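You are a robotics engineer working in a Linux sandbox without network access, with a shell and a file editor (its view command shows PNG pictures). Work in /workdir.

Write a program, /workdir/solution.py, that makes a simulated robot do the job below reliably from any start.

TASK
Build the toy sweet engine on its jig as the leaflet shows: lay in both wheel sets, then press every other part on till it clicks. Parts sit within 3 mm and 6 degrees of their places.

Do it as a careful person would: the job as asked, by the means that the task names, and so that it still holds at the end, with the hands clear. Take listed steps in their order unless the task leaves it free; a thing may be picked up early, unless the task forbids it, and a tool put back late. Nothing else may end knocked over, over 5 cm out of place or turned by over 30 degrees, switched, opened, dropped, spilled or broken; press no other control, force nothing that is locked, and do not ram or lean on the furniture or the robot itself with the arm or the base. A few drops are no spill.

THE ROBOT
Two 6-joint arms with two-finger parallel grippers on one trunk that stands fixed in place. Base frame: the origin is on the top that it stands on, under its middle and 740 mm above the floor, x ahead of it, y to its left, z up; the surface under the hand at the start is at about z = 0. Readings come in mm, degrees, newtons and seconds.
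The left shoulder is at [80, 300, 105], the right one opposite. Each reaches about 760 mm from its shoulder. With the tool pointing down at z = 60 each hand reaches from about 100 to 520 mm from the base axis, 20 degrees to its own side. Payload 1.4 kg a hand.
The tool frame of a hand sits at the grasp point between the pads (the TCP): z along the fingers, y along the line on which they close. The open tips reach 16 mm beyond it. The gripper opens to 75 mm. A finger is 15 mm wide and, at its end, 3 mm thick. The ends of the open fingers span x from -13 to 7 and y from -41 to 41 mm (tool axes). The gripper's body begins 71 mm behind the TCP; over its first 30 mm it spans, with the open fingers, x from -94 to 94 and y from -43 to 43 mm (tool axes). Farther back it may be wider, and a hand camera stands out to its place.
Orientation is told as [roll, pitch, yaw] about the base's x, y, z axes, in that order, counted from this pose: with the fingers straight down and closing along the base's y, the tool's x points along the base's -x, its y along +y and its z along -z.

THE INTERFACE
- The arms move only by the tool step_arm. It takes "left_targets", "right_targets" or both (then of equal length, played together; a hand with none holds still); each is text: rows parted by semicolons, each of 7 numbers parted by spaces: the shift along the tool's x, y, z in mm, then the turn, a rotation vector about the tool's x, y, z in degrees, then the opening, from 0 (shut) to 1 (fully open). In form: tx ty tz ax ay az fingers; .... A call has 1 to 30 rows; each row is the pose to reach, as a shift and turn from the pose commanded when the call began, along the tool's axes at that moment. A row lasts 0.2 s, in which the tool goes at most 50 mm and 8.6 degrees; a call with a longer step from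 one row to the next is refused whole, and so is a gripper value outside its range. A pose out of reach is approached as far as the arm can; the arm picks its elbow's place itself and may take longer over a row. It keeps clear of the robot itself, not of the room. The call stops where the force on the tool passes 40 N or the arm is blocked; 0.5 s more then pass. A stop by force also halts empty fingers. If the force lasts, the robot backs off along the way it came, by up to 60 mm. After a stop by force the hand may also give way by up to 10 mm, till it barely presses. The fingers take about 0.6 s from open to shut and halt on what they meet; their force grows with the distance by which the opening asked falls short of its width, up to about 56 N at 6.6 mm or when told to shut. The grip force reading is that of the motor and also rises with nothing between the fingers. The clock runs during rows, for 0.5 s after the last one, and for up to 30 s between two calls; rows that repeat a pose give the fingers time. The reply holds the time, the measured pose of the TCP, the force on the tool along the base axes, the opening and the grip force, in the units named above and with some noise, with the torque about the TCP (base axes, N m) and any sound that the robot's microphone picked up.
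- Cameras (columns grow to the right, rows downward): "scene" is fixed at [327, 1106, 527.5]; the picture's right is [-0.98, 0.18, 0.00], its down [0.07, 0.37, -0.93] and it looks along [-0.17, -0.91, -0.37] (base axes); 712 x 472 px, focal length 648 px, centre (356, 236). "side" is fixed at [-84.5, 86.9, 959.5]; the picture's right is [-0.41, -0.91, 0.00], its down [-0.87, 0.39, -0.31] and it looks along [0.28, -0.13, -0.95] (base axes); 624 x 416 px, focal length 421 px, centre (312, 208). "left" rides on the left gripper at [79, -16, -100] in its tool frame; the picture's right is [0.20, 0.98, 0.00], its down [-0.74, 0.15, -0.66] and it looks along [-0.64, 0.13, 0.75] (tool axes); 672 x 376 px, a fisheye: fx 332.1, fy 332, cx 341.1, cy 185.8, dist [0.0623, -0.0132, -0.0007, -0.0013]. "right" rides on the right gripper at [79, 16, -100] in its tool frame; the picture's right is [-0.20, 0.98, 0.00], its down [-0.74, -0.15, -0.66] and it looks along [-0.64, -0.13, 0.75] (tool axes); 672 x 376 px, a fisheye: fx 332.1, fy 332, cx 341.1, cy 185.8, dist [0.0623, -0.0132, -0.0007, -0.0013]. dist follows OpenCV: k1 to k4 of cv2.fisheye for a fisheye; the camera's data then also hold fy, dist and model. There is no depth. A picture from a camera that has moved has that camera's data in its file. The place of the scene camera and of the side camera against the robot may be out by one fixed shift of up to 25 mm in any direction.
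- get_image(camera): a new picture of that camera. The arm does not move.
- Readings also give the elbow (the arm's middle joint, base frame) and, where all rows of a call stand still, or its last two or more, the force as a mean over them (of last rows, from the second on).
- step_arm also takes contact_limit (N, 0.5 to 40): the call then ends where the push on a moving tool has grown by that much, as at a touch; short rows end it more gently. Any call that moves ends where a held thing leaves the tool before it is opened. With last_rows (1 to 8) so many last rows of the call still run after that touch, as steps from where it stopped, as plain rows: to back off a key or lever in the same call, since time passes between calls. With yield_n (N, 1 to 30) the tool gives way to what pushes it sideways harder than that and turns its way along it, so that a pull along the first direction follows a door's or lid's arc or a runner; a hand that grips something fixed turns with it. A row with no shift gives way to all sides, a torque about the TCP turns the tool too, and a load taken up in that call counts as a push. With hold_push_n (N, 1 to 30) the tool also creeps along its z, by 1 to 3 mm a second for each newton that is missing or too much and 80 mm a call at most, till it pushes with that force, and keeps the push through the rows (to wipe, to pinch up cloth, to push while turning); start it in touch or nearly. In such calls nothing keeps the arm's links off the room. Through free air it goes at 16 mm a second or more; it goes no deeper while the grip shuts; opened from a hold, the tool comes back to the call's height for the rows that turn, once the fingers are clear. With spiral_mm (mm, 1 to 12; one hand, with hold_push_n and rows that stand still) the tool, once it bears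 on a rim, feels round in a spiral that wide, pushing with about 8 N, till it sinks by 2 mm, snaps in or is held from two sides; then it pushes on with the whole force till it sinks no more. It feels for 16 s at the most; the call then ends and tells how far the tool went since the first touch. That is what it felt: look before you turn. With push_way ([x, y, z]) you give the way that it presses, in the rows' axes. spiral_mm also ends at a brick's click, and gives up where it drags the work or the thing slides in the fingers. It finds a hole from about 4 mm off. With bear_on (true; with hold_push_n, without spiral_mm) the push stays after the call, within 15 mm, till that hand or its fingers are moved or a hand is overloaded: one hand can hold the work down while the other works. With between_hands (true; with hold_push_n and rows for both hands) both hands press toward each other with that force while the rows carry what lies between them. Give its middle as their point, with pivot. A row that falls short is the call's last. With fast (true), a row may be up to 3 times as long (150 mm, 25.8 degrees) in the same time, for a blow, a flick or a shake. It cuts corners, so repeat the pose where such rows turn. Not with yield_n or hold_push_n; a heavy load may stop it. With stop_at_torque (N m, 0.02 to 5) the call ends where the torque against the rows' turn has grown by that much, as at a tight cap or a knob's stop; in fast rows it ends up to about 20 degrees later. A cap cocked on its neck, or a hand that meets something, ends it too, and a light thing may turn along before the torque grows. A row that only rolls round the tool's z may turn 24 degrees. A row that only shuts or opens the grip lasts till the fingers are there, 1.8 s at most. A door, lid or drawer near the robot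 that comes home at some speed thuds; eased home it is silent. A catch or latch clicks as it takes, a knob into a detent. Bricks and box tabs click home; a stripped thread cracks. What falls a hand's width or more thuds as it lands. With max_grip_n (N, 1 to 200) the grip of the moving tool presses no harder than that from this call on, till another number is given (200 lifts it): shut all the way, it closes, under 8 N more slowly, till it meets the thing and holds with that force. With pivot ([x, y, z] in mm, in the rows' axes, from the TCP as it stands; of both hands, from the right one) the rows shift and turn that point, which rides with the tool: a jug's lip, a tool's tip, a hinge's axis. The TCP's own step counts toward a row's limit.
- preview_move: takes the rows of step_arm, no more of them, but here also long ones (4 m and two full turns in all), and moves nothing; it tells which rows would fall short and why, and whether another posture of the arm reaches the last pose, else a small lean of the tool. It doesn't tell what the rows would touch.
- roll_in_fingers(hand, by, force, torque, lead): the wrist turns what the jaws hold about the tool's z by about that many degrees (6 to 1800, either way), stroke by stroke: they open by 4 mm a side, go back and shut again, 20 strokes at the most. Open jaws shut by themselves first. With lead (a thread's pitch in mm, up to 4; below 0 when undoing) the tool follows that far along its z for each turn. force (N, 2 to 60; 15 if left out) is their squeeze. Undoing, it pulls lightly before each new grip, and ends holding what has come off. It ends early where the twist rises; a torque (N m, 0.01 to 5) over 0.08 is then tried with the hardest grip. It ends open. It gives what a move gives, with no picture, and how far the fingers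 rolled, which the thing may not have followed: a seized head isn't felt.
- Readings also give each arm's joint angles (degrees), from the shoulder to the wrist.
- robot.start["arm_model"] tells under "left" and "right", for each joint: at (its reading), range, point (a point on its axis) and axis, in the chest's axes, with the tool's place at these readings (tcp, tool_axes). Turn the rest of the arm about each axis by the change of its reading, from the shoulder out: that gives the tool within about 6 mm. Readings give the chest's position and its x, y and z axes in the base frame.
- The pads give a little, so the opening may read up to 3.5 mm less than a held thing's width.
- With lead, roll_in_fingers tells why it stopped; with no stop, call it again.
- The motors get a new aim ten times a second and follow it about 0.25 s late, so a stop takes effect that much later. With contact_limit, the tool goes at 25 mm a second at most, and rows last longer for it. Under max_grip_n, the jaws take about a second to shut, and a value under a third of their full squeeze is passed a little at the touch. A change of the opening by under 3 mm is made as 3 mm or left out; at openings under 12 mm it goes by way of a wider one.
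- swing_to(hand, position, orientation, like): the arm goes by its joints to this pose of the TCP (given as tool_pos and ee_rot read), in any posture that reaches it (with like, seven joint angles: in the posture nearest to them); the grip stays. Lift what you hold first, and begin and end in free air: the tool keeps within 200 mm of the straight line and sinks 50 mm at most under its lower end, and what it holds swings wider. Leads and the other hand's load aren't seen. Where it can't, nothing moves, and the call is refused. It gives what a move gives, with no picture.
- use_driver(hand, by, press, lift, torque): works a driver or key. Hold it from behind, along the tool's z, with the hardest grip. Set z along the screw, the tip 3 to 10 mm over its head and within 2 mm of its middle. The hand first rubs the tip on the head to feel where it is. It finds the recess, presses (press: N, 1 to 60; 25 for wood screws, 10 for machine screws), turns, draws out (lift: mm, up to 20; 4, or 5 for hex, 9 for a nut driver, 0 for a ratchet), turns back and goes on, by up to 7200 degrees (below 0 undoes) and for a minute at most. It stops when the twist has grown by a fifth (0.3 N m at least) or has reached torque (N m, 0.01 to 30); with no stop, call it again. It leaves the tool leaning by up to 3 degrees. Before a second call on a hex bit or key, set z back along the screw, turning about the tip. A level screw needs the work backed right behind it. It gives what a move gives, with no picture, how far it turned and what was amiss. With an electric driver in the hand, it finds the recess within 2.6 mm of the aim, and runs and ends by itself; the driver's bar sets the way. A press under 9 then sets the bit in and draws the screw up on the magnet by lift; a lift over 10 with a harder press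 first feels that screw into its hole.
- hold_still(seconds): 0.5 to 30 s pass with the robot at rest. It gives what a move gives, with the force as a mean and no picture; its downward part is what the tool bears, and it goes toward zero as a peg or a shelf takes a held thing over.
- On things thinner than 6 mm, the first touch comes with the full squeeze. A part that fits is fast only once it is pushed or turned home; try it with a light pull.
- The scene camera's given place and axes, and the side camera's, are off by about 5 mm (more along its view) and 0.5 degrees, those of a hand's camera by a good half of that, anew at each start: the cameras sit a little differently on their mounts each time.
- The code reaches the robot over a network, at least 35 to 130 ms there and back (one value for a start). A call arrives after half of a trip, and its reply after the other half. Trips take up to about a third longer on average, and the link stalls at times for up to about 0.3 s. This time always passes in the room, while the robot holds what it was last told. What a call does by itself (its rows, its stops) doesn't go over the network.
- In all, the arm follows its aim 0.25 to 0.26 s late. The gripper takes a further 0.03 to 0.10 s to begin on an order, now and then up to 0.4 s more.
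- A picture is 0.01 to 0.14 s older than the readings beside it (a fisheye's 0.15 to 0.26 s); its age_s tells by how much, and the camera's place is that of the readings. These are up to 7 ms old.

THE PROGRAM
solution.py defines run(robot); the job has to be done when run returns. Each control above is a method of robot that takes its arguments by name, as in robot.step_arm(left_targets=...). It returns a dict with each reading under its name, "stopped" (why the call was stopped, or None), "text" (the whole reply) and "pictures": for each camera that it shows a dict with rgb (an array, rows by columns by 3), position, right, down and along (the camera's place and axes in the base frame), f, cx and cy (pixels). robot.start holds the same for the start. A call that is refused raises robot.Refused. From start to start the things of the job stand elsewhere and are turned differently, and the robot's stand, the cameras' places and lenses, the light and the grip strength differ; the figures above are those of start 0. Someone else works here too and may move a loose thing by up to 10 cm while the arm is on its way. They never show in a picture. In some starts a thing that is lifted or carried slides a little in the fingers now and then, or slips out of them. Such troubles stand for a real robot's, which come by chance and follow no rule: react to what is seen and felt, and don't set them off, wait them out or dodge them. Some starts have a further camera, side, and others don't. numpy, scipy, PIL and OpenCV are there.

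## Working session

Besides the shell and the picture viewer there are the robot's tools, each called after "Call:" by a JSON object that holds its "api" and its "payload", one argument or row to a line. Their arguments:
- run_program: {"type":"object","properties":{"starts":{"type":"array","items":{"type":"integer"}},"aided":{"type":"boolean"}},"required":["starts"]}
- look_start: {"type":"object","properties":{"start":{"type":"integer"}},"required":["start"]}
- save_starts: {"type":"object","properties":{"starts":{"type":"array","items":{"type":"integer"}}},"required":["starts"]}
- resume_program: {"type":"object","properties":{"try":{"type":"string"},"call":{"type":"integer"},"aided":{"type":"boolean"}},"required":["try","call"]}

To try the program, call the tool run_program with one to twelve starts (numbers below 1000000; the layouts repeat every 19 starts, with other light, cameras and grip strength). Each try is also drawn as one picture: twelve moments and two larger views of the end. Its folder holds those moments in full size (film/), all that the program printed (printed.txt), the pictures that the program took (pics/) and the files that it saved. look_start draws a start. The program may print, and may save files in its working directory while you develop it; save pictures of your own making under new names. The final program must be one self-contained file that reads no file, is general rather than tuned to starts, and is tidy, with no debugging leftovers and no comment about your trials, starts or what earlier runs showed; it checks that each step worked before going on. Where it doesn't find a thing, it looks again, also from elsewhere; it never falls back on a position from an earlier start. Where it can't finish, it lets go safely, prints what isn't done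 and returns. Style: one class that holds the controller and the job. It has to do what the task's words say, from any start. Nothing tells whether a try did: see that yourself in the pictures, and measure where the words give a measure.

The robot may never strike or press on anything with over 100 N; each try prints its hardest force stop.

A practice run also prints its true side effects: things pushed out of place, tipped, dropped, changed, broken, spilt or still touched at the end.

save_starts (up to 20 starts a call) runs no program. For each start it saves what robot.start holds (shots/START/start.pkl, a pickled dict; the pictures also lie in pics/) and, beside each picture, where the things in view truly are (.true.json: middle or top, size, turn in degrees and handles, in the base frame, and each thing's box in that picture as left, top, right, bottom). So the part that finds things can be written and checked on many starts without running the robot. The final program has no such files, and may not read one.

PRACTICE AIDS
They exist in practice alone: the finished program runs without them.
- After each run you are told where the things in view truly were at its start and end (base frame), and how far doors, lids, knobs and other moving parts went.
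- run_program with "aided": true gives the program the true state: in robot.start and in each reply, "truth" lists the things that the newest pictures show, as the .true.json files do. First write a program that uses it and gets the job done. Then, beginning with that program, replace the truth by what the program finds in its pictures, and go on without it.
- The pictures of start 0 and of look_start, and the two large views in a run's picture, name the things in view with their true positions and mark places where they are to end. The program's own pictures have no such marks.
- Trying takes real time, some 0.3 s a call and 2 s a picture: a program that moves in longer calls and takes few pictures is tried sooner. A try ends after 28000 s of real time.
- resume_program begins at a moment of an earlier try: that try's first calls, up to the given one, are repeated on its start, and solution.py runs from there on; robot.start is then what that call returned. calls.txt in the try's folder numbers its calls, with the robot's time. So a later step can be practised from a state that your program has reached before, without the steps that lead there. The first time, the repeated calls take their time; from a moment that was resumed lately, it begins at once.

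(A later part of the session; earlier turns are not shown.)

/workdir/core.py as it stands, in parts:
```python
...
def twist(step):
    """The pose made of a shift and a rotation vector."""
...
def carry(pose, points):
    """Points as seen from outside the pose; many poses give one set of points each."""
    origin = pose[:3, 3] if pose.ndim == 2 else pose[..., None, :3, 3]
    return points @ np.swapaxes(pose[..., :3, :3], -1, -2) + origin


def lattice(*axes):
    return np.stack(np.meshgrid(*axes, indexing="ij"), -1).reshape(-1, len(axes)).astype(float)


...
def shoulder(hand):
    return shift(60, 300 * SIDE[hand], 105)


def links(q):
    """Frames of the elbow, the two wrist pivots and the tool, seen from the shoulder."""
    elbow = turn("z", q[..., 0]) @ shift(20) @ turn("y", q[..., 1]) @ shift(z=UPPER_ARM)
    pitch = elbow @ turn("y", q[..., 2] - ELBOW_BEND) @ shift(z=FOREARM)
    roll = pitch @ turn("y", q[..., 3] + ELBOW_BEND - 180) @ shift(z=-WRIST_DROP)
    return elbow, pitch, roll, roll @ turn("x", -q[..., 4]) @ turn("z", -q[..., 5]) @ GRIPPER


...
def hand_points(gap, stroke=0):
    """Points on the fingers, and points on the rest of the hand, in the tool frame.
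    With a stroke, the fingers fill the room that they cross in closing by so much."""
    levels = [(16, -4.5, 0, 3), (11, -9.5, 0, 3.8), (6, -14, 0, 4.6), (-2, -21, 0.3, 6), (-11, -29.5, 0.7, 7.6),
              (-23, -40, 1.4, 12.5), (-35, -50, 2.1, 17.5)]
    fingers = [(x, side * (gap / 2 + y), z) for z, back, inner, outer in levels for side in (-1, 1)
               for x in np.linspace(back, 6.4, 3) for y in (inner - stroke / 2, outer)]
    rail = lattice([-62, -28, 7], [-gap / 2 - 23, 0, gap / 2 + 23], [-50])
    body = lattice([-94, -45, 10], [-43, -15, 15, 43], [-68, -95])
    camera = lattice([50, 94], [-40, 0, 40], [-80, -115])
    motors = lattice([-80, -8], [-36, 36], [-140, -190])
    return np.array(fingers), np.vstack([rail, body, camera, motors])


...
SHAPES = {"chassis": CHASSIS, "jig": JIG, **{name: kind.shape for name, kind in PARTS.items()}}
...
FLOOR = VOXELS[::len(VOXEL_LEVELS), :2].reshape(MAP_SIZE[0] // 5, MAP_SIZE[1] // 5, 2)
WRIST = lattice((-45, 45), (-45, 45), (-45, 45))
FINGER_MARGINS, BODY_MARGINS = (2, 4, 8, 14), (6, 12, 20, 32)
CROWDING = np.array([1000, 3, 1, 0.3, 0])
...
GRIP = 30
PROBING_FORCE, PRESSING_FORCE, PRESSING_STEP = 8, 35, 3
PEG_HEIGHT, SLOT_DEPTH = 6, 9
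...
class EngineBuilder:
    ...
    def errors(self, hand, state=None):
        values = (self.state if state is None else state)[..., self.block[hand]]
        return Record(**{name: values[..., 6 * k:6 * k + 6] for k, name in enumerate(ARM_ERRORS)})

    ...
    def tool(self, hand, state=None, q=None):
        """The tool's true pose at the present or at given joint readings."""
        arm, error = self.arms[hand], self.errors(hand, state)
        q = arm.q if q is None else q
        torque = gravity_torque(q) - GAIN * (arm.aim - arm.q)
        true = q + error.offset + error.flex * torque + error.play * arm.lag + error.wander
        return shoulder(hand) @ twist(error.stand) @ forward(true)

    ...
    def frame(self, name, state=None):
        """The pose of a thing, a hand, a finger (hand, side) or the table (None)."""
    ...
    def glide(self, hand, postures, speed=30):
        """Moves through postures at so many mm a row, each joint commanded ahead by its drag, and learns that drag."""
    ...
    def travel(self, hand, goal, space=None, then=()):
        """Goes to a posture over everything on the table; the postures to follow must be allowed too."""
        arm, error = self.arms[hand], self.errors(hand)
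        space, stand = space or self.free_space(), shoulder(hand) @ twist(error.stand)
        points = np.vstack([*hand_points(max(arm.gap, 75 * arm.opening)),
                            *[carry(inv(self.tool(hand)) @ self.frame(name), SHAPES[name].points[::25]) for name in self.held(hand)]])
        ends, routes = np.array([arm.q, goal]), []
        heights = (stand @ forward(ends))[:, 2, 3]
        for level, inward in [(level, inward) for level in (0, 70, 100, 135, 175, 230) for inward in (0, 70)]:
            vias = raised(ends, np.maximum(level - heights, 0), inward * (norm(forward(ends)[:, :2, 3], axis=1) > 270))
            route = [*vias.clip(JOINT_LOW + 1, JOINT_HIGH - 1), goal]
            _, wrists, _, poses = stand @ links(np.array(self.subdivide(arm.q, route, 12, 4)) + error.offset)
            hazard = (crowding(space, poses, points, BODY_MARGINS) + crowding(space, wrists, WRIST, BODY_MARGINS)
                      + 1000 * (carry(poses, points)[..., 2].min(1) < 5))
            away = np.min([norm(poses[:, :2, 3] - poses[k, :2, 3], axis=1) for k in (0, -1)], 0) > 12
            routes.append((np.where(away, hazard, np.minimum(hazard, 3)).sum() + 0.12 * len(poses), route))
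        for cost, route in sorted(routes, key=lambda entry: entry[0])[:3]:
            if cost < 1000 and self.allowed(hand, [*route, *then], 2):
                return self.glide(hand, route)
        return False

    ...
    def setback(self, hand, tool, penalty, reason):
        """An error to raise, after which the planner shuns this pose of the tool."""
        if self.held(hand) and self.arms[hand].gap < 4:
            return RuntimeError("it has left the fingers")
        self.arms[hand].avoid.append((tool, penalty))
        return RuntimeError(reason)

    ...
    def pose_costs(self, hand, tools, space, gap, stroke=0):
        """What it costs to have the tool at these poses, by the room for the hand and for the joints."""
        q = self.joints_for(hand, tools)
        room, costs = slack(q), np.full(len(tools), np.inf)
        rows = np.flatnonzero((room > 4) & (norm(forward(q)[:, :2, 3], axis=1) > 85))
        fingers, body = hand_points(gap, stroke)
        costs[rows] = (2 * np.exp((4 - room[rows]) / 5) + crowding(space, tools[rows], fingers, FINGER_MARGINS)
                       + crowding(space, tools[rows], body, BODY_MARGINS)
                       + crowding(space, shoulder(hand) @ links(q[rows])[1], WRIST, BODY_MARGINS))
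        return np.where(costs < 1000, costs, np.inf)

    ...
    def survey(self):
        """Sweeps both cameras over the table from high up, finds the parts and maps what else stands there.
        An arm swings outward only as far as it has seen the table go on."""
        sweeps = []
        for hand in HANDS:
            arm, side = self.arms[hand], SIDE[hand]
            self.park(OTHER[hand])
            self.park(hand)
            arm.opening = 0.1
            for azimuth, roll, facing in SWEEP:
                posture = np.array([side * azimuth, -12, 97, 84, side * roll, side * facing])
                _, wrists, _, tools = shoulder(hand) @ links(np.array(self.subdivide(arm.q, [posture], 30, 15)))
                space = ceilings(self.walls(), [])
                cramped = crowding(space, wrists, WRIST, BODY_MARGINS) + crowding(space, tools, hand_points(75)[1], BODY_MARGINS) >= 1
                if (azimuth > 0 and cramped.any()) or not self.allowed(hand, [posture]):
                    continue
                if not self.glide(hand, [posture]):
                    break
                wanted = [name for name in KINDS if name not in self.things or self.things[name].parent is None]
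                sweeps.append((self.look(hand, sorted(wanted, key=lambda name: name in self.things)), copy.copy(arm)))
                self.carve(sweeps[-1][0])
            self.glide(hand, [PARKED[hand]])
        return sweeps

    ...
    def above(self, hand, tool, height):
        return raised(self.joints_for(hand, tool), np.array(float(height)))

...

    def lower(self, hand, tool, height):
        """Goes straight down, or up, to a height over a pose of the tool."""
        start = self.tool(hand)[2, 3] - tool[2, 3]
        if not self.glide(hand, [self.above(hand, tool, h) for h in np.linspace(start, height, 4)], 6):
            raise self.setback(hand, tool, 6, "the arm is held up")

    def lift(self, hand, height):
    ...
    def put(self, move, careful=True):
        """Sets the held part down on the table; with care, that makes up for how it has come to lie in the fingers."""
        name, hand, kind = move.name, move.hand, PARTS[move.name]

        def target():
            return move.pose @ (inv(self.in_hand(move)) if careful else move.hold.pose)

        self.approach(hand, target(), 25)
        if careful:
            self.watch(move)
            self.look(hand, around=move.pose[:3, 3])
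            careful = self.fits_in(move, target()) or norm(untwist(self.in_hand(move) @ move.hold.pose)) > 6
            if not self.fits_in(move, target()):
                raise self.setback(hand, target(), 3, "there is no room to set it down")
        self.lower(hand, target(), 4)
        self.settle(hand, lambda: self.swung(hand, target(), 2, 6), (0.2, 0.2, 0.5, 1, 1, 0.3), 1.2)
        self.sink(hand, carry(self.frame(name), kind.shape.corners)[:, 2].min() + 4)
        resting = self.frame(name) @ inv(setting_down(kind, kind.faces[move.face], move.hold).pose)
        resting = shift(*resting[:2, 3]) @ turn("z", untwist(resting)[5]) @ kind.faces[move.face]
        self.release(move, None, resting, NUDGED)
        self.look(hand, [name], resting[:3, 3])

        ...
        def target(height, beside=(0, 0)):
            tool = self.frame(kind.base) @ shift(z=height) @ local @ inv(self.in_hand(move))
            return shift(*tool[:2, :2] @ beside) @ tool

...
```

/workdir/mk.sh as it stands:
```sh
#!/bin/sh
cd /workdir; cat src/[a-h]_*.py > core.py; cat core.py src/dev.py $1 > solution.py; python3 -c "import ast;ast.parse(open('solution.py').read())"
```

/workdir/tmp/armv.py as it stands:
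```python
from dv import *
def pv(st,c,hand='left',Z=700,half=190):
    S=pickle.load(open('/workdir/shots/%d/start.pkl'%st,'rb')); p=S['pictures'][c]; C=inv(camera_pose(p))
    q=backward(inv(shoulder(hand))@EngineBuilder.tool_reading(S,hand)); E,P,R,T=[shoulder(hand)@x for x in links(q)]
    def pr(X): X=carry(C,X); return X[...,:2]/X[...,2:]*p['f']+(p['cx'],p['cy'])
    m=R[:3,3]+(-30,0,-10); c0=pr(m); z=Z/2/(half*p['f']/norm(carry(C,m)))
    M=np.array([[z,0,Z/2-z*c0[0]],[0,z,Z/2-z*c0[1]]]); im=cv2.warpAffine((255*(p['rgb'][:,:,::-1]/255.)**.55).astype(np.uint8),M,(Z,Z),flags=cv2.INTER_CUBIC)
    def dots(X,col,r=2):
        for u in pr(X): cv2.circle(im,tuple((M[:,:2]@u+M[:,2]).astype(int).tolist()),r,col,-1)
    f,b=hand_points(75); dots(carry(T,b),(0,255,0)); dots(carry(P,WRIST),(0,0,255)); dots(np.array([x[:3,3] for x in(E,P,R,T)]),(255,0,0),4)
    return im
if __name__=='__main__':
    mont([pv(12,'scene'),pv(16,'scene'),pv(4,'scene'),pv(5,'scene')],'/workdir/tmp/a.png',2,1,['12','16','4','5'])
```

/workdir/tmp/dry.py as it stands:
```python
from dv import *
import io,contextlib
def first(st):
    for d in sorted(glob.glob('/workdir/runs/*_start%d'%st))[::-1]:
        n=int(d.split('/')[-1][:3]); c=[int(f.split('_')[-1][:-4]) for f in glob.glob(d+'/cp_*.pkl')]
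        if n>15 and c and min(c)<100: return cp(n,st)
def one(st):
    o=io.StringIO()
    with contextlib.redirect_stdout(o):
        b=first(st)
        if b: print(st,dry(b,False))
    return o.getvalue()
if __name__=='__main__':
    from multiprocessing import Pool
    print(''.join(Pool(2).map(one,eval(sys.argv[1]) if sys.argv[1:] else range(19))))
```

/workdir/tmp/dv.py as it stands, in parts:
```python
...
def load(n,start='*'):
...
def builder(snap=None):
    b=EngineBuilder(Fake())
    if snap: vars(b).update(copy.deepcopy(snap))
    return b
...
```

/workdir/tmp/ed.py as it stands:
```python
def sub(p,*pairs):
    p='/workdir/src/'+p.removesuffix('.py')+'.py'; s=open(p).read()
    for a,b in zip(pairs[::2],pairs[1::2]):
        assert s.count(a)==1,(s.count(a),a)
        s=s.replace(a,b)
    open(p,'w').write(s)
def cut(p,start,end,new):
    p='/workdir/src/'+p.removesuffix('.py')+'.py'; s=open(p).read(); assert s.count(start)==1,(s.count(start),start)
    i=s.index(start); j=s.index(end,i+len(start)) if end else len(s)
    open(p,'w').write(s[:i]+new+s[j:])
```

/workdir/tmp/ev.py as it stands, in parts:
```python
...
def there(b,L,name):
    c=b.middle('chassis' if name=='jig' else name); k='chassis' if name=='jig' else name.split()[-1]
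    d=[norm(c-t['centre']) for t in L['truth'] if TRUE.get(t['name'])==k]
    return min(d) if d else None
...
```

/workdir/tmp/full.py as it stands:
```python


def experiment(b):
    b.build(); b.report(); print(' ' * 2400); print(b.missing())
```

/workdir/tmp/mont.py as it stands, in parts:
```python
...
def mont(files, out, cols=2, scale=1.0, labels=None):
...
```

View /workdir/tmp/a.png

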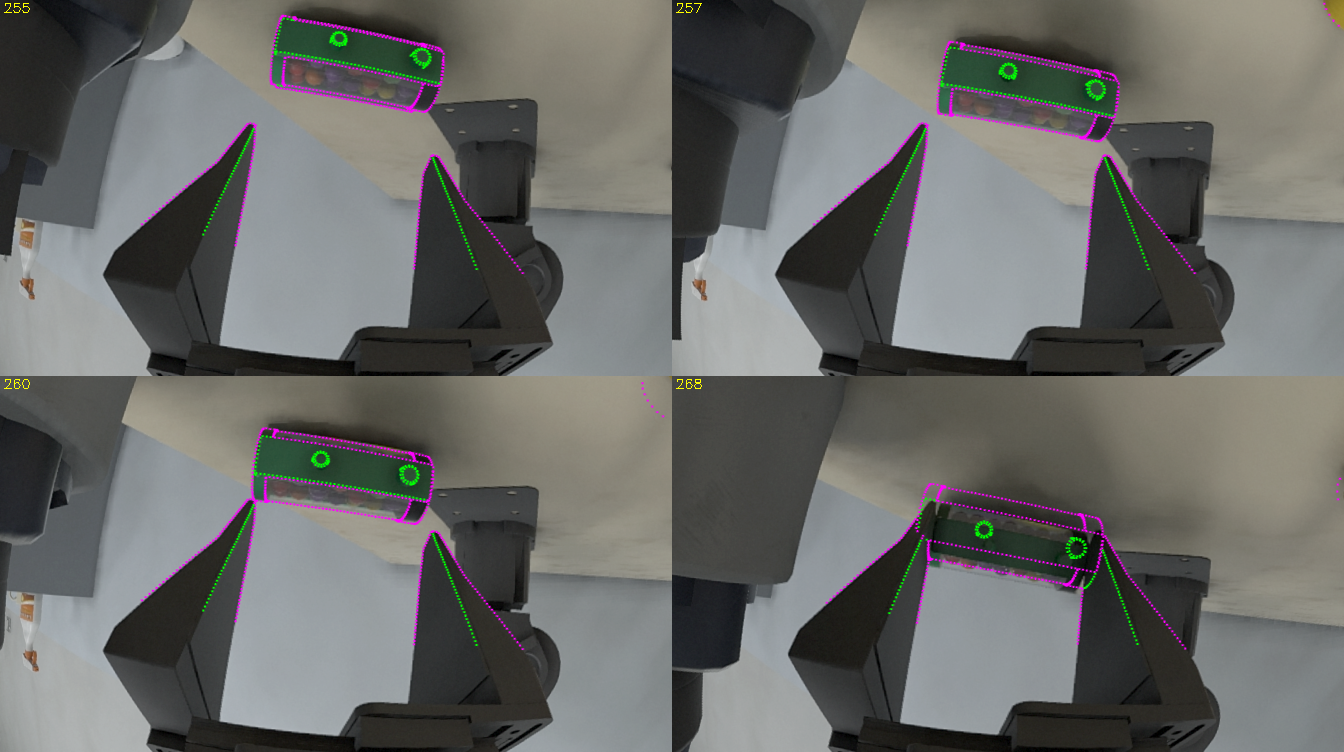

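```bash
cd /workdir && cat > tmp/p.py <<'E'
from ed import *
sub('d_space','WRIST = lattice((-45, 45), (-45, 45), (-45, 45))\n','''# Points on the two wrist motors, seen from the lower pivot.
WRIST = np.vstack([lattice((-45, 40), (-45, 45), (35, 115)), lattice((36, 70, 104), (-34, 34), [0]),
                   lattice((36, 70, 104), (-17, 17), (-34, 38))])
''')
sub('f_motion','_, wrists, _, poses = stand','_, _, wrists, poses = stand')
sub('g_plan','links(q[rows])[1], WRIST','links(q[rows])[2], WRIST','_, wrists, _, tools =','_, _, wrists, tools =')
sub('a_geometry','    motors = lattice([-80, -8], [-36, 36], [-140, -190])\n','    motors = np.vstack([lattice([-78, -10], [-16, 16], [-130, -170]), lattice([-44], [-36, 36], [-130, -170])])\n')
sub('h_job','''    def lower(self, hand, tool, height):
        """Goes straight down, or up, to a height over a pose of the tool."""
        start = self.tool(hand)[2, 3] - tool[2, 3]
        if not self.glide(hand, [self.above(hand, tool, h) for h in np.linspace(start, height, 4)], 6):
            raise self.setback(hand, tool, 6, "the arm is held up")
''','''    def lower(self, hand, tool, height, freely=True):
        """Goes straight down, or up, to a height over a pose of the tool; freely means that nothing should bear it there."""
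        start = self.tool(hand)[2, 3] - tool[2, 3]
        if not self.glide(hand, [self.above(hand, tool, h) for h in np.linspace(start, height, 4)], 6):
            raise self.setback(hand, tool, 6, "the arm is held up")
        if freely and self.arms[hand].force[2] > TOUCH and self.tool(hand)[2, 3] - tool[2, 3] > height + 6:
            raise self.setback(hand, tool, 6, "the hand has come down on something")
''','''        self.lower(hand, target(), 4)
''','''        self.lower(hand, target(), 4, freely=careful)
''')
sub('e_belief','PROBING_FORCE, PRESSING_FORCE, PRESSING_STEP = 8, 35, 3','TOUCH, PROBING_FORCE, PRESSING_FORCE, PRESSING_STEP = 6.5, 8, 35, 3')
E
cd tmp && python3 p.py && cd .. && ./mk.sh tmp/full.py && sed -i 's/dots(carry(P,WRIST)/dots(carry(R,WRIST)/' tmp/armv.py && cat > tmp/x.py <<'E'
from armv import *
mont([pv(16,'scene','right',500),pv(10,'scene','right',500),pv(9,'side','right',500),pv(0,'scene','left',500),pv(14,'side','left',500),pv(5,'side','left',500)],'/workdir/tmp/a.png',3,1,list('abcdef'))
G=load(22,25)
for n in (509,511,513):
    b=builder(G['at'][n]['after']); h='right'; e=b.errors(h); R=shoulder(h)@twist(e.stand)@links(b.arms[h].q+e.offset)[2]
    P=carry(inv(R)@b.frame('roof'),SHAPES['roof'].points); r=np.hypot(P[:,1],P[:,2]); k=np.hypot(np.maximum(r-30,0),np.maximum(P[:,0]-100,0)).argmin(); print(n,P[k],r[k])
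E
python3 tmp/x.py
```

```text
509 [107.49 -24.75 -28.7 ] 37.89856096561707
511 [ 98.22 -24.81 -15.26] 29.122978852995526
513 [ 98.22 -20.84 -20.64] 29.32503461710841
```

View /workdir/tmp/a.png

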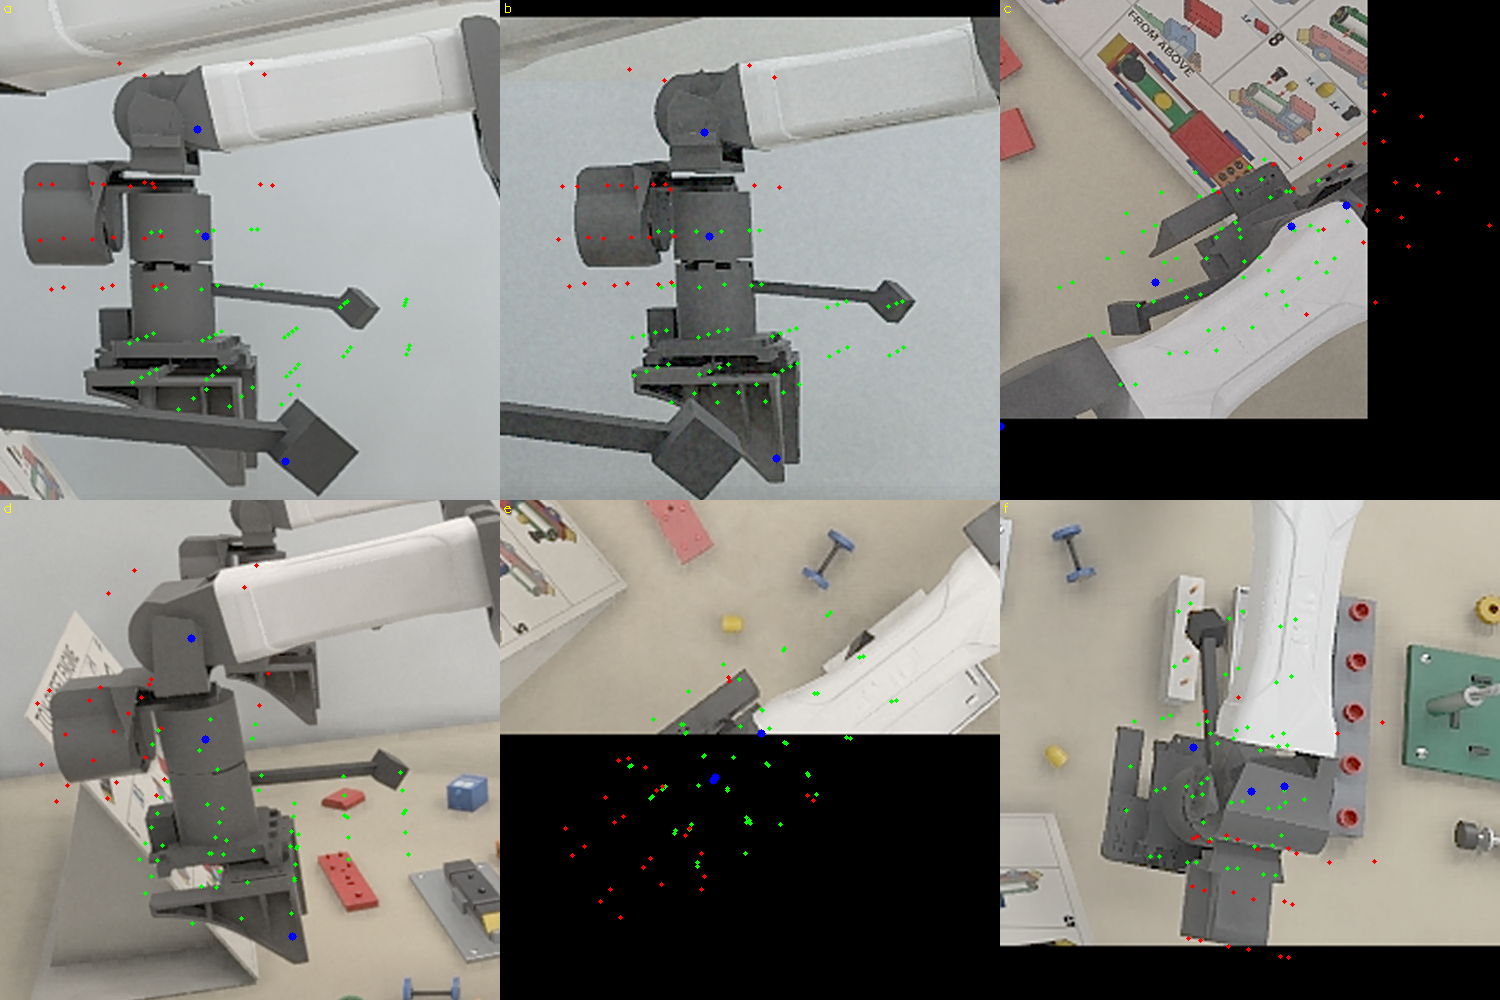

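```bash
cd /workdir && cat > tmp/p.py <<'E'
from ed import *
sub('a_geometry','    camera = lattice([50, 94], [-40, 0, 40], [-80, -115])\n','    camera = np.vstack([lattice([50, 94], [-40, 0, 40], [-80]), lattice([45, 102], [-30, 0, 30], [-115])])\n')
E
cd tmp && python3 p.py && cd .. && ./mk.sh tmp/full.py && time OMP_NUM_THREADS=1 python3 tmp/dry.py "list(range(19))+[20,21,22,24,25,27,29,33]" | cut -c1-200
```

```text
0 [2, 1, 1, 3, 2, 2, 1, 2, 3]
1 [1, 1, 1, 3, 2, 3, 3, 3, 3]
2 [1, 1, 1, 3, 2, 3, 1, 2, 3]
3 [1, 1, 1, 2, 3, 3, 1, 3, 3]
  MISSING deck
  boiler        NONE
  roof          NONE
4 [1, 1, 1, 2, 3, 1, 3, 3]
5 [1, 1, 1, 3, 2, 2, 1, 2, 2]
6 [1, 1, 1, 2, 3, 2, 1, 2, 2]
7 [1, 1, 2, 2, 3, 2, 1, 2, 2]
8 [1, 1, 2, 2, 2, 2, 1, 2, 2]
9 [1, 1, 2, 2, 3, 2, 3, 2, 2]
10 [1, 1, 1, 2, 2, 2, 1, 2, 2]
11 [1, 1, 2, 2, 2, 3, 3, 2, 2]
12 [1, 1, 1, 3, 2, 3, 1, 2, 2]
13 [1, 1, 2, 2, 2, 3, 1, 2, 2]
14 [1, 1, 2, 3, 2, 2, 1, 2, 3]
15 [1, 1, 1, 2, 2, 2, 3, 2, 2]
  roof          NONE
16 [1, 1, 1, 2, 2, 3, 1, 2, 3]
17 [1, 1, 1, 2, 3, 3, 1, 2, 3]
18 [1, 1, 1, 2, 2, 3, 1, 2, 2]
20 [1, 1, 1, 3, 2, 3, 3, 3, 3]
21 [1, 1, 1, 3, 2, 3, 3, 2, 3]
  roof          | r w43 pick0 c18.6 f2(260,-210)-0 | r w38 pick40 c13.6 f1(330,-286)-46 | r w38 pick-40 c7.0 f0(329,-279)42 | r w38 pick0 c0.4 SEAT-0
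22 [1, 1, 1, 2, 3, 3, 4, 3, 3]
24 [1, 1, 1, 3, 2, 2, 1, 2, 2]
  roof          | l w38 pick-0 c20.0 f2(370,60)0 | r w38 pick40 c13.8 f1(331,-256)-46 | r w38 pick-40 c6.8 f0(329,-250)42 | r w38 pick0 c0.3 SEAT0
25 [1, 1, 1, 2, 3, 2, 4, 2, 2]
27 [1, 1, 2, 2, 2, 2, 3, 2, 2]
29 [1, 1, 1, 2, 2, 2, 1, 2, 2]
33 [1, 1, 2, 3, 3, 2, 1, 2, 3]

real	3m42.567s
user	6m57.463s
sys	0m2.615s
```

```bash
cd /workdir && sed -n '40,154p' src/b_models.py; ls runs/022_start20/film
```

```text
    for number, (_, corners) in enumerate(solids):
        hull = ConvexHull(corners)
        faces = hull.equations
        planes.append(faces[np.unique(faces.round(4), axis=0, return_index=True)[1]])
        for i, neighbours in enumerate(hull.neighbors):
            for opposite, j in enumerate(neighbours):
                a, b = corners[np.delete(hull.simplices[i], opposite)]
                length, flatness = norm(b - a), faces[i, :3] @ faces[j, :3]
                count = max(1, round(length / 1.5))
                if j > i and flatness < 0.9999 and length > 0.3:
                    rows += [[*(a + share * (b - a)), *((b - a) / count), *faces[i, :3], *faces[j, :3], flatness, number]
                             for share in (np.arange(count) + 0.5) / count]
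    rows, colours = np.array(rows), np.array([colour for colour, _ in solids])
    owner = rows[:, 13].astype(int)
    buried = np.array([(rows[:, :3] @ p[:, :3].T + p[:, 3]).max(1) < 0.01 for p in planes]).T
    buried[np.arange(len(rows)), owner] = False
    rows = rows[~(buried & (colours == colours[owner, None])).any(1) & (rows[:, 2] > lowest)]
    corners = np.vstack([c for _, c in solids])
    corners = corners[ConvexHull(corners).vertices]
    middles = np.array([(c.min(0) + c.max(0)) / 2 for _, c in solids])
    centre = (corners.min(0) + corners.max(0)) / 2
    return Record(solids=[c for _, c in solids], planes=planes, colours=colours, middles=middles,
                  radii=np.array([norm(c - m, axis=1).max() for (_, c), m in zip(solids, middles)]),
                  points=rows[:, :3], spans=rows[:, 3:6], normals=(rows[:, 6:9], rows[:, 9:12]), sharp=rows[:, 12] < 0.88,
                  corners=corners, centre=centre, radius=norm(corners - centre, axis=1).max(), axis=np.array(axis))


def slot_wall(x, side):
    return [(x + side * 3.25, 18), (x + side * 3.25, 26), (x + side * 5.15, 28)]


def window(side, half):
    outline = [(0.86, 25.1), (8.6, 25.1), (10.6, 26.1), (11.6, 28.1), (11.6, 37.7), (10.6, 39.7), (8.6, 40.7), (0.86, 40.7)]
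    return prism(WHITE, "y", (side * 15.87, side * 15.93), [(half * x, z) for x, z in outline])


def finger(side):
    levels = [(16.16, -4.45, 6.29, -0.1, 2.89), (6.7, -13.68, 6.45, -0.1, 4.47), (-11.16, -29.53, 6.54, 0.71, 7.57),
              (-48, -62.05, 6.64, 2.93, 22.8)]
    rings = [lattice((back, front), (side * inner, side * outer), [z]) for z, back, front, inner, outer in levels]
    return shape((BLACK, np.vstack(rings[:3])), (BLACK, np.vstack(rings[2:])), lowest=-44)


FINGERS = {side: finger(side) for side in BOTH}
RAIL = shape(box(BLACK, (-60, 10), (-65, 65), (-90, -48)))

# Every part's x points to the rear of the finished engine, and its z up from its underside.
JIG = shape(box(GREY, (-104.6, 99.6), (-44.7, 44.7), (0, 5)), box(GREY, (-80.6, 66.3), (-11, 11), (5, 14)),
            *[box(GREY, (-17.75, 17.75), (s * 15.9, s * 20.6), (5, 20.3)) for s in BOTH],
            *[box(GREY, xs, (-11.8, 11.8), (5, 18.3)) for xs in ((66.3, 73.5), (-87.8, -80.6))])
CHASSIS = shape(box(BLACK, (-66, 66), (-15, 15), (14, 19)),
                prism(BLACK, "y", (-15, 15), slot_wall(-40, 1) + slot_wall(40, -1)),
                *[prism(BLACK, "y", (-15, 15), slot_wall(s * 40, s) + [(s * 66, 18), (s * 66, 28)]) for s in BOTH],
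                peg(BLACK, (-18, 0), 4, 28), peg(BLACK, (18, 0), 2.8, 28),
                prism(YELLOW, "y", (-15, 15), [(-66, 14), (-66, 27.3), (-66.2, 27.3), (-80.2, 16.5), (-80.2, 14)]))
WHEELS = shape(disc(BLACK, "y", (0, 0), 2.5, (-18.5, 18.5)),
               *[disc(colour, "y", (0, 0), radius, (s * inner, s * outer), sides) for s in BOTH for colour, radius, inner, outer, sides
                 in ((BLUE, 14, 18.5, 23.55, 32), (YELLOW, 6, 23.55, 24.5, 16), (BLACK, 5, 16.2, 18.5, 16))], axis=(0, 1, 0))
DECK = shape(box(RED, (-67.9, 67.9), (-17, 17), (0, 8.9)), hole(RED_HOLE, (-18, 0), 4.5, 8.9), hole(RED_HOLE, (18, 0), 3.3, 8.9),
             peg(RED, (-52, 0), 4, 8.9), *[peg(RED, at, 2.75, 8.9) for at in ((-6, 0), (25, 9), (25, -9), (56, 7), (56, -7))])
BOILER = shape(box(GREEN, (-34.2, 33.85), (-10.75, 10.75), (0, 8.1)), box(GREEN, (-33, 32.65), (-7, 7), (34.8, 38.8)),
               disc(GREEN, "x", (0, 21.9), 14.9, (28.8, 33.85), 32), disc(BLACK, "x", (0, 21.9), 14.9, (-34.2, -27), 32),
               disc(SWEETS, "x", (0, 21.9), 14.4, (-27, 28.8), 32), disc(YELLOW, "x", (0, 21.9), 4.6, (-36.2, -34.2)),
               peg(GREEN, (-22.2, 0), 3.45, 38.8), peg(GREEN, (9.9, 0), 2.75, 38.8),
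               hole(GREEN_HOLE, (-22.2, 0), 4.5, 0), hole(GREEN_HOLE, (23.8, 0), 3.3, 0))
CAB = shape(box(BLUE, (-17.8, 17.8), (-15.9, 15.9), (0, 45.8)), *[peg(BLUE, (0, s * 10.4), 2.75, 45.9) for s in BOTH],
            *[hole(BLUE_HOLE, (0, s * 9), 3.3, 0) for s in BOTH], *[window(s, half) for s in BOTH for half in BOTH],
            *[box(YELLOW, (-13.6, 13.6), (s * 15.87, s * 15.93), (15.65, 17.85)) for s in BOTH])
BUNKER = shape(box(ORANGE, (-10.4, 10.4), (-15.9, 15.9), (0, 22.6)), *[hole(ORANGE_HOLE, (0, s * 7), 3.3, 0) for s in BOTH],
               *[lathe(BLACK, "z", at, [(22.6, 4), (24.7, 3), (26.15, 1)], 12) for at in lattice((-4.7, 4.7), (-9.2, 0, 9.2))])
ROOF = shape(prism(RED, "x", (-21.45, 21.45), [(s * y, z) for s in BOTH for y, z in ((18.95, 0), (18.95, 7.85), (14.1, 12.95))]))
CHIMNEY = shape(disc(BLACK, "z", (0, 0), 6.85, (0, 17.2), 24),
                lathe(BLACK, "z", (0, 0), [(17.2, 6.85), (24.8, 10.5), (26.8, 10.5)]), axis=(0, 0, 1))
DOME = shape(lathe(YELLOW, "z", (0, 0), [(0, 7.5)] + [(11.7 + 7.35 * np.sin(a), 7.5 * np.cos(a)) for a in np.radians(range(0, 90, 20))]),
             hole(ORANGE_HOLE, (0, 0), 3.3, 0), axis=(0, 0, 1))


def part(model, colour, order, base, seat, tilts, grips, spare_grips=()):
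    """A kind of part. order: its symmetry about z. tilts: how it may rest on the table besides upright.
    grips: closing axis, width, the point between the pads, and how far the tips pass that point.
    Spare grips only serve to move it about the table."""
    faces = []
    for axis, angle in [("x", 0)] + tilts:
        tilted = turn(axis, angle) @ shift(*-model.centre)
        faces.append(shift(z=-carry(tilted, model.corners)[:, 2].min()) @ tilted)
    coloured = np.vstack([corners for corners, own in zip(model.solids, model.colours) if own == colour])
    key = (coloured.min(0) + coloured.max(0)) / 2
    return Record(shape=model, colour=colour, key=key, key_radius=norm(coloured - key, axis=1).max(), order=order,
                  base=base, seat=seat, faces=faces, grips=[*grips, *spare_grips], seating_grips=len(grips))


# In the leaflet's order; each seat is a pose in the frame of what the part goes on.
WHEEL_GRIPS = [("y", 49, (0, 0, 0), 6)], [("x", 28, (0, 21, 0), 6)]
PARTS = {
    "front wheels": part(WHEELS, BLUE, 2, "chassis", shift(-40, 0, 21.5), [], *WHEEL_GRIPS),
    "rear wheels": part(WHEELS, BLUE, 2, "chassis", shift(40, 0, 21.5), [], *WHEEL_GRIPS),
    "deck": part(DECK, RED, 1, "chassis", shift(0, 0, 28), [],
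                 [("y", 34, (0, 0, 4.5), 2.5)], [("y", 34, (s * 40, 0, 4.5), 2.5) for s in BOTH]),
    "boiler": part(BOILER, GREEN, 1, "deck", shift(-29.8, 0, 9), [("x", a) for a in (80, -80, 101, -101)],
                   [("y", 29, (0, 0, 22), 7)], [("x", 70, (-1.2, 0, 22), 8), ("z", 39, (-6, 0, 19.4), 7)]),
    "cab": part(CAB, BLUE, 2, "deck", shift(25, 0, 9), [("x", 90), ("y", 90)],
                [("y", 32, (0, 0, 35), 8), ("x", 36, (0, 0, 23), 8)], [("z", 52, (0, 10.4, 25.9), 8)]),
    "bunker": part(BUNKER, ORANGE, 2, "deck", shift(56, 0, 9), [("y", 90), ("x", 90), ("x", 180)],
                   [("y", 32, (0, 0, 13), 4.5)], [("x", 21, (0, 0, 12), 5), ("z", 26, (0, 0, 13.1), 6)]),
    "roof": part(ROOF, RED, 2, "cab", shift(0, 0, 46), [("y", 90), ("x", 180)],
                 [("y", 38, (0, 0, 4.5), 2.5), ("x", 43, (0, 0, 5), 3)]),
    "chimney": part(CHIMNEY, BLACK, 24, "boiler", shift(-22.2, 0, 39), [("x", 81.6), ("x", 180)],
                    [("x", 21, (0, 0, 25), 4.5)], [("x", 14, (0, 0, 8), 3), ("z", 27, (0, 0, 13.4), 2)]),
    "dome": part(DOME, YELLOW, 24, "boiler", shift(9.9, 0, 39), [("x", 90)],
                 [("x", 15, (0, 0, 7), 3)], [("z", 19, (0, 0, 9.5), 4)]),
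}
KINDS = {"jig": part(shape(*zip([*JIG.colours, *CHASSIS.colours], JIG.solids + CHASSIS.solids)), YELLOW, 1, None, None, [], []), **PARTS}
SHAPES = {"chassis": CHASSIS, "jig": JIG, **{name: kind.shape for name, kind in PARTS.items()}}


00_0s.png
01_36s.png
02_93s.png
03_144s.png
04_206s.png
05_287s.png
06_440s.png
07_612s.png
08_761s.png
09_894s.png
10_1105s.png
11_1230s.png
```

View /workdir/runs/022_start20/film.png

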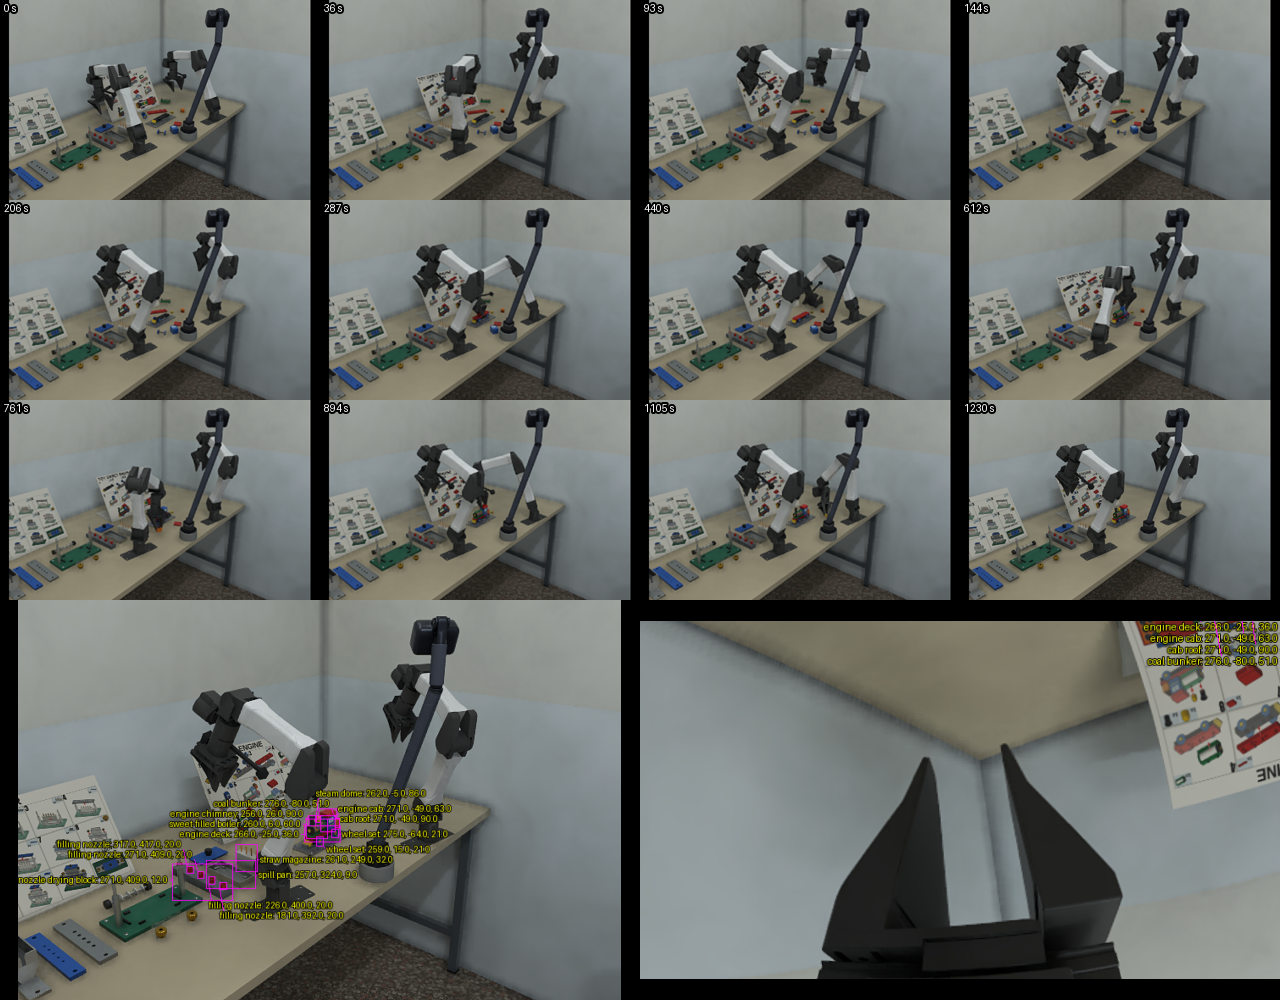

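```bash
cd /workdir && cp -r src tmp/src_v6
```

```text
(no output)
```

Call:
{"api": "run_program", "payload": {
  "starts": [38,26,30,31,35,36,37,25,23,32,44,41],
  "aided": true
}}

```text
start 38: the program ran to its end; ended at 1003 s after 734 calls; force stops 0; side effects: none; picture: runs/023_start38/film.png
truly, at the start (base frame, mm): wheel set middle [170.0, 264.0, 14.0], turned -50.0 degrees; wheel set middle [294.0, 253.0, 14.0], turned -99.0 degrees; engine deck middle [365.0, -13.0, 8.0], turned -77.0 degrees; sweet-filled boiler middle [365.0, 306.0, 15.0], turned -95.0 degrees; engine cab middle [215.0, -221.0, 16.0], turned 148.0 degrees; cab roof middle [368.0, -257.0, 7.0], turned 53.0 degrees; coal bunker middle [182.0, -45.0, 11.0], turned -162.0 degrees; engine chimney middle [109.0, 126.0, 9.0], turned -109.0 degrees; steam dome middle [175.0, 195.0, 8.0], turned -46.0 degrees; hopper lid middle [356.0, 415.0, 15.0], turned -78.0 degrees; straw magazine middle [223.0, 346.0, 32.0], turned 12.0 degrees; spill pan middle [217.0, 422.0, 9.0], turned 12.0 degrees; filling nozzle middle [320.0, 525.0, 20.0], turned -78.0 degrees; filling nozzle middle [275.0, 516.0, 20.0], turned -78.0 degrees; filling nozzle middle [230.0, 506.0, 20.0], turned -78.0 degrees; engine chassis middle [234.0, 80.0, 24.0], turned -78.0 degrees
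truly, at the end (base frame, mm): wheel set middle [226.0, 113.0, 21.0], turned 102.0 degrees; wheel set middle [243.0, 34.0, 21.0], turned -78.0 degrees; engine deck middle [235.0, 73.0, 36.0], turned -78.0 degrees; sweet-filled boiler middle [228.0, 103.0, 60.0], turned -78.0 degrees; engine cab middle [240.0, 48.0, 63.0], turned -77.0 degrees; cab roof middle [240.0, 48.0, 90.0], turned 102.0 degrees; coal bunker middle [247.0, 18.0, 51.0], turned -78.0 degrees; engine chimney middle [224.0, 124.0, 90.0], turned 169.0 degrees; steam dome middle [231.0, 92.0, 86.0], turned -28.0 degrees; straw magazine middle [223.0, 346.0, 32.0], turned 12.0 degrees; spill pan middle [217.0, 422.0, 9.0], turned 12.0 degrees; filling nozzle middle [185.0, 496.0, 20.0], turned -78.0 degrees; hopper lid middle [356.0, 415.0, 15.0], turned -78.0 degrees; filling nozzle middle [140.0, 487.0, 20.0], turned -78.0 degrees; nozzle drying block middle [230.0, 506.0, 12.0], turned 12.0 degrees; engine chassis middle [233.0, 80.0, 24.0], turned -78.0 degrees
                                                                                                                                                                                                                                                                                                                                                                                                                                                                                                                                                                                                                                                                                                                                                                                                                                                                                                                                                                                                                                                                                                                                                                                                                                                                                                                                                                                                     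                                                                                                                                                                                                                                                                                                                                                                                                                                                                                                                                                                                                                                                                                                                                                                                                                                                                                                                                                                                                          
[]
calls 734 pictures 185 real 1163s cpu 140s
NOTES ['#96 front wheels: the way there is barred', '#108 room front wheels', '#135 shove front wheels', '#157 find front wheels'] []

start 26: the program ran to its end; ended at 1150 s after 884 calls; force stops 0; side effects: none; picture: runs/023_start26/film.png
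truly, at the start (base frame, mm): wheel set middle [162.0, 235.0, 14.0], turned -106.0 degrees; wheel set middle [420.0, 258.0, 14.0], turned -68.0 degrees; engine deck middle [296.0, -94.0, 8.0], turned 96.0 degrees; sweet-filled boiler middle [144.0, -99.0, 15.0], turned 159.0 degrees; engine cab middle [357.0, 33.0, 16.0], turned -92.0 degrees; cab roof middle [145.0, 10.0, 7.0], turned 83.0 degrees; coal bunker middle [261.0, -203.0, 11.0], turned 121.0 degrees; engine chimney middle [325.0, 161.0, 9.0], turned 70.0 degrees; steam dome middle [150.0, 186.0, 8.0], turned 175.0 degrees; straw magazine middle [328.0, 370.0, 32.0], turned -5.0 degrees; hopper lid middle [476.0, 398.0, 15.0], turned -95.0 degrees; spill pan middle [344.0, 444.0, 9.0], turned -5.0 degrees; filling nozzle middle [426.0, 518.0, 20.0], turned -95.0 degrees; filling nozzle middle [381.0, 521.0, 20.0], turned -95.0 degrees; engine chassis middle [262.0, 112.0, 24.0], turned -95.0 degrees; filling nozzle middle [472.0, 514.0, 20.0], turned -95.0 degrees
truly, at the end (base frame, mm): wheel set middle [259.0, 65.0, 21.0], turned 85.0 degrees; wheel set middle [264.0, 145.0, 21.0], turned 88.0 degrees; engine deck middle [262.0, 105.0, 36.0], turned -94.0 degrees; sweet-filled boiler middle [264.0, 136.0, 60.0], turned -94.0 degrees; engine cab middle [260.0, 80.0, 63.0], turned -94.0 degrees; cab roof middle [260.0, 80.0, 90.0], turned 86.0 degrees; coal bunker middle [258.0, 49.0, 51.0], turned 86.0 degrees; engine chimney middle [265.0, 157.0, 90.0], turned -74.0 degrees; steam dome middle [263.0, 125.0, 86.0], turned -23.0 degrees; straw magazine middle [328.0, 370.0, 32.0], turned -5.0 degrees; spill pan middle [344.0, 444.0, 9.0], turned -5.0 degrees; filling nozzle middle [289.0, 529.0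, 20.0], turned -95.0 degrees; filling nozzle middle [335.0, 525.0, 20.0], turned -95.0 degrees; filling nozzle middle [381.0, 521.0, 20.0], turned -95.0 degrees; nozzle drying block middle [381.0, 521.0, 12.0], turned -5.0 degrees; engine chassis middle [262.0, 112.0, 24.0], turned -94.0 degrees
                                                                                                                                                                                                                                                                                                                                                                                                                                                                                                                                                                                                                                                                                                                                                                                                                                                                                                                                                                                                                                                                                                                                                                                                                                                                                                                                                                                                                                                                                                                                                                                                                                                                                                                                                                                                                                                                                                                                                                                                                                                                                                                                                                                      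                                                                                                                                 
[]
calls 884 pictures 232 real 1342s cpu 163s
NOTES ['#89 front wheels: it is not where it was', '#91 find front wheels', '#151 rear wheels: the arm is held up', '#599 room chimney', '#619 shove chimney', '#627 find chimney', '#643 chimney: the fingers missed it'] []

start 30: the program ran to its end; ended at 915 s after 657 calls; force stops 0; side effects: none; picture: runs/023_start30/film.png
truly, at the start (base frame, mm): wheel set middle [157.0, 149.0, 14.0], turned -123.0 degrees; wheel set middle [295.0, 178.0, 14.0], turned -80.0 degrees; engine deck middle [271.0, -169.0, 8.0], turned -4.0 degrees; sweet-filled boiler middle [22.0, -123.0, 15.0], turned 141.0 degrees; engine cab middle [104.0, 35.0, 16.0], turned 74.0 degrees; cab roof middle [333.0, -258.0, 7.0], turned 121.0 degrees; coal bunker middle [257.0, -229.0, 11.0], turned -50.0 degrees; engine chimney middle [237.0, -336.0, 9.0], turned 121.0 degrees; steam dome middle [137.0, -91.0, 8.0], turned 72.0 degrees; spill pan middle [369.0, 312.0, 9.0], turned -10.0 degrees; straw magazine middle [347.0, 240.0, 32.0], turned -10.0 degrees; filling nozzle middle [412.0, 386.0, 20.0], turned -100.0 degrees; filling nozzle middle [367.0, 394.0, 20.0], turned -100.0 degrees; nozzle drying block middle [412.0, 386.0, 12.0], turned -10.0 degrees; hopper lid middle [497.0, 255.0, 15.0], turned -100.0 degrees; filling nozzle middle [503.0, 371.0, 20.0], turned -100.0 degrees
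truly, at the end (base frame, mm): wheel set middle [263.0, 22.0, 21.0], turned -100.0 degrees; wheel set middle [250.0, -57.0, 21.0], turned -99.0 degrees; engine deck middle [257.0, -18.0, 36.0], turned -99.0 degrees; sweet-filled boiler middle [262.0, 13.0, 60.0], turned -100.0 degrees; engine cab middle [253.0, -43.0, 63.0], turned -99.0 degrees; cab roof middle [253.0, -43.0, 90.0], turned 81.0 degrees; coal bunker middle [248.0, -73.0, 51.0], turned -99.0 degrees; engine chimney middle [266.0, 33.0, 90.0], turned 36.0 degrees; steam dome middle [260.0, 2.0, 86.0], turned 174.0 degrees; straw magazine middle [347.0, 240.0, 32.0], turned -10.0 degrees; spill pan middle [369.0, 312.0, 9.0], turned -10.0 degrees; nozzle drying block middle [412.0, 386.0, 12.0], turned -10.0 degrees; hopper lid middle [497.0, 255.0, 15.0], turned -100.0 degrees; leaflet middle [525.0, -107.0, 133.0], turned -99.0 degrees; powder stirrer middle [528.0, 539.0, 12.0], turned -100.0 degrees; engine chassis middle [258.0, -11.0, 24.0], turned -100.0 degrees
3]] stic [0.2  0.15 0.15 0.14 0.22 0.11]
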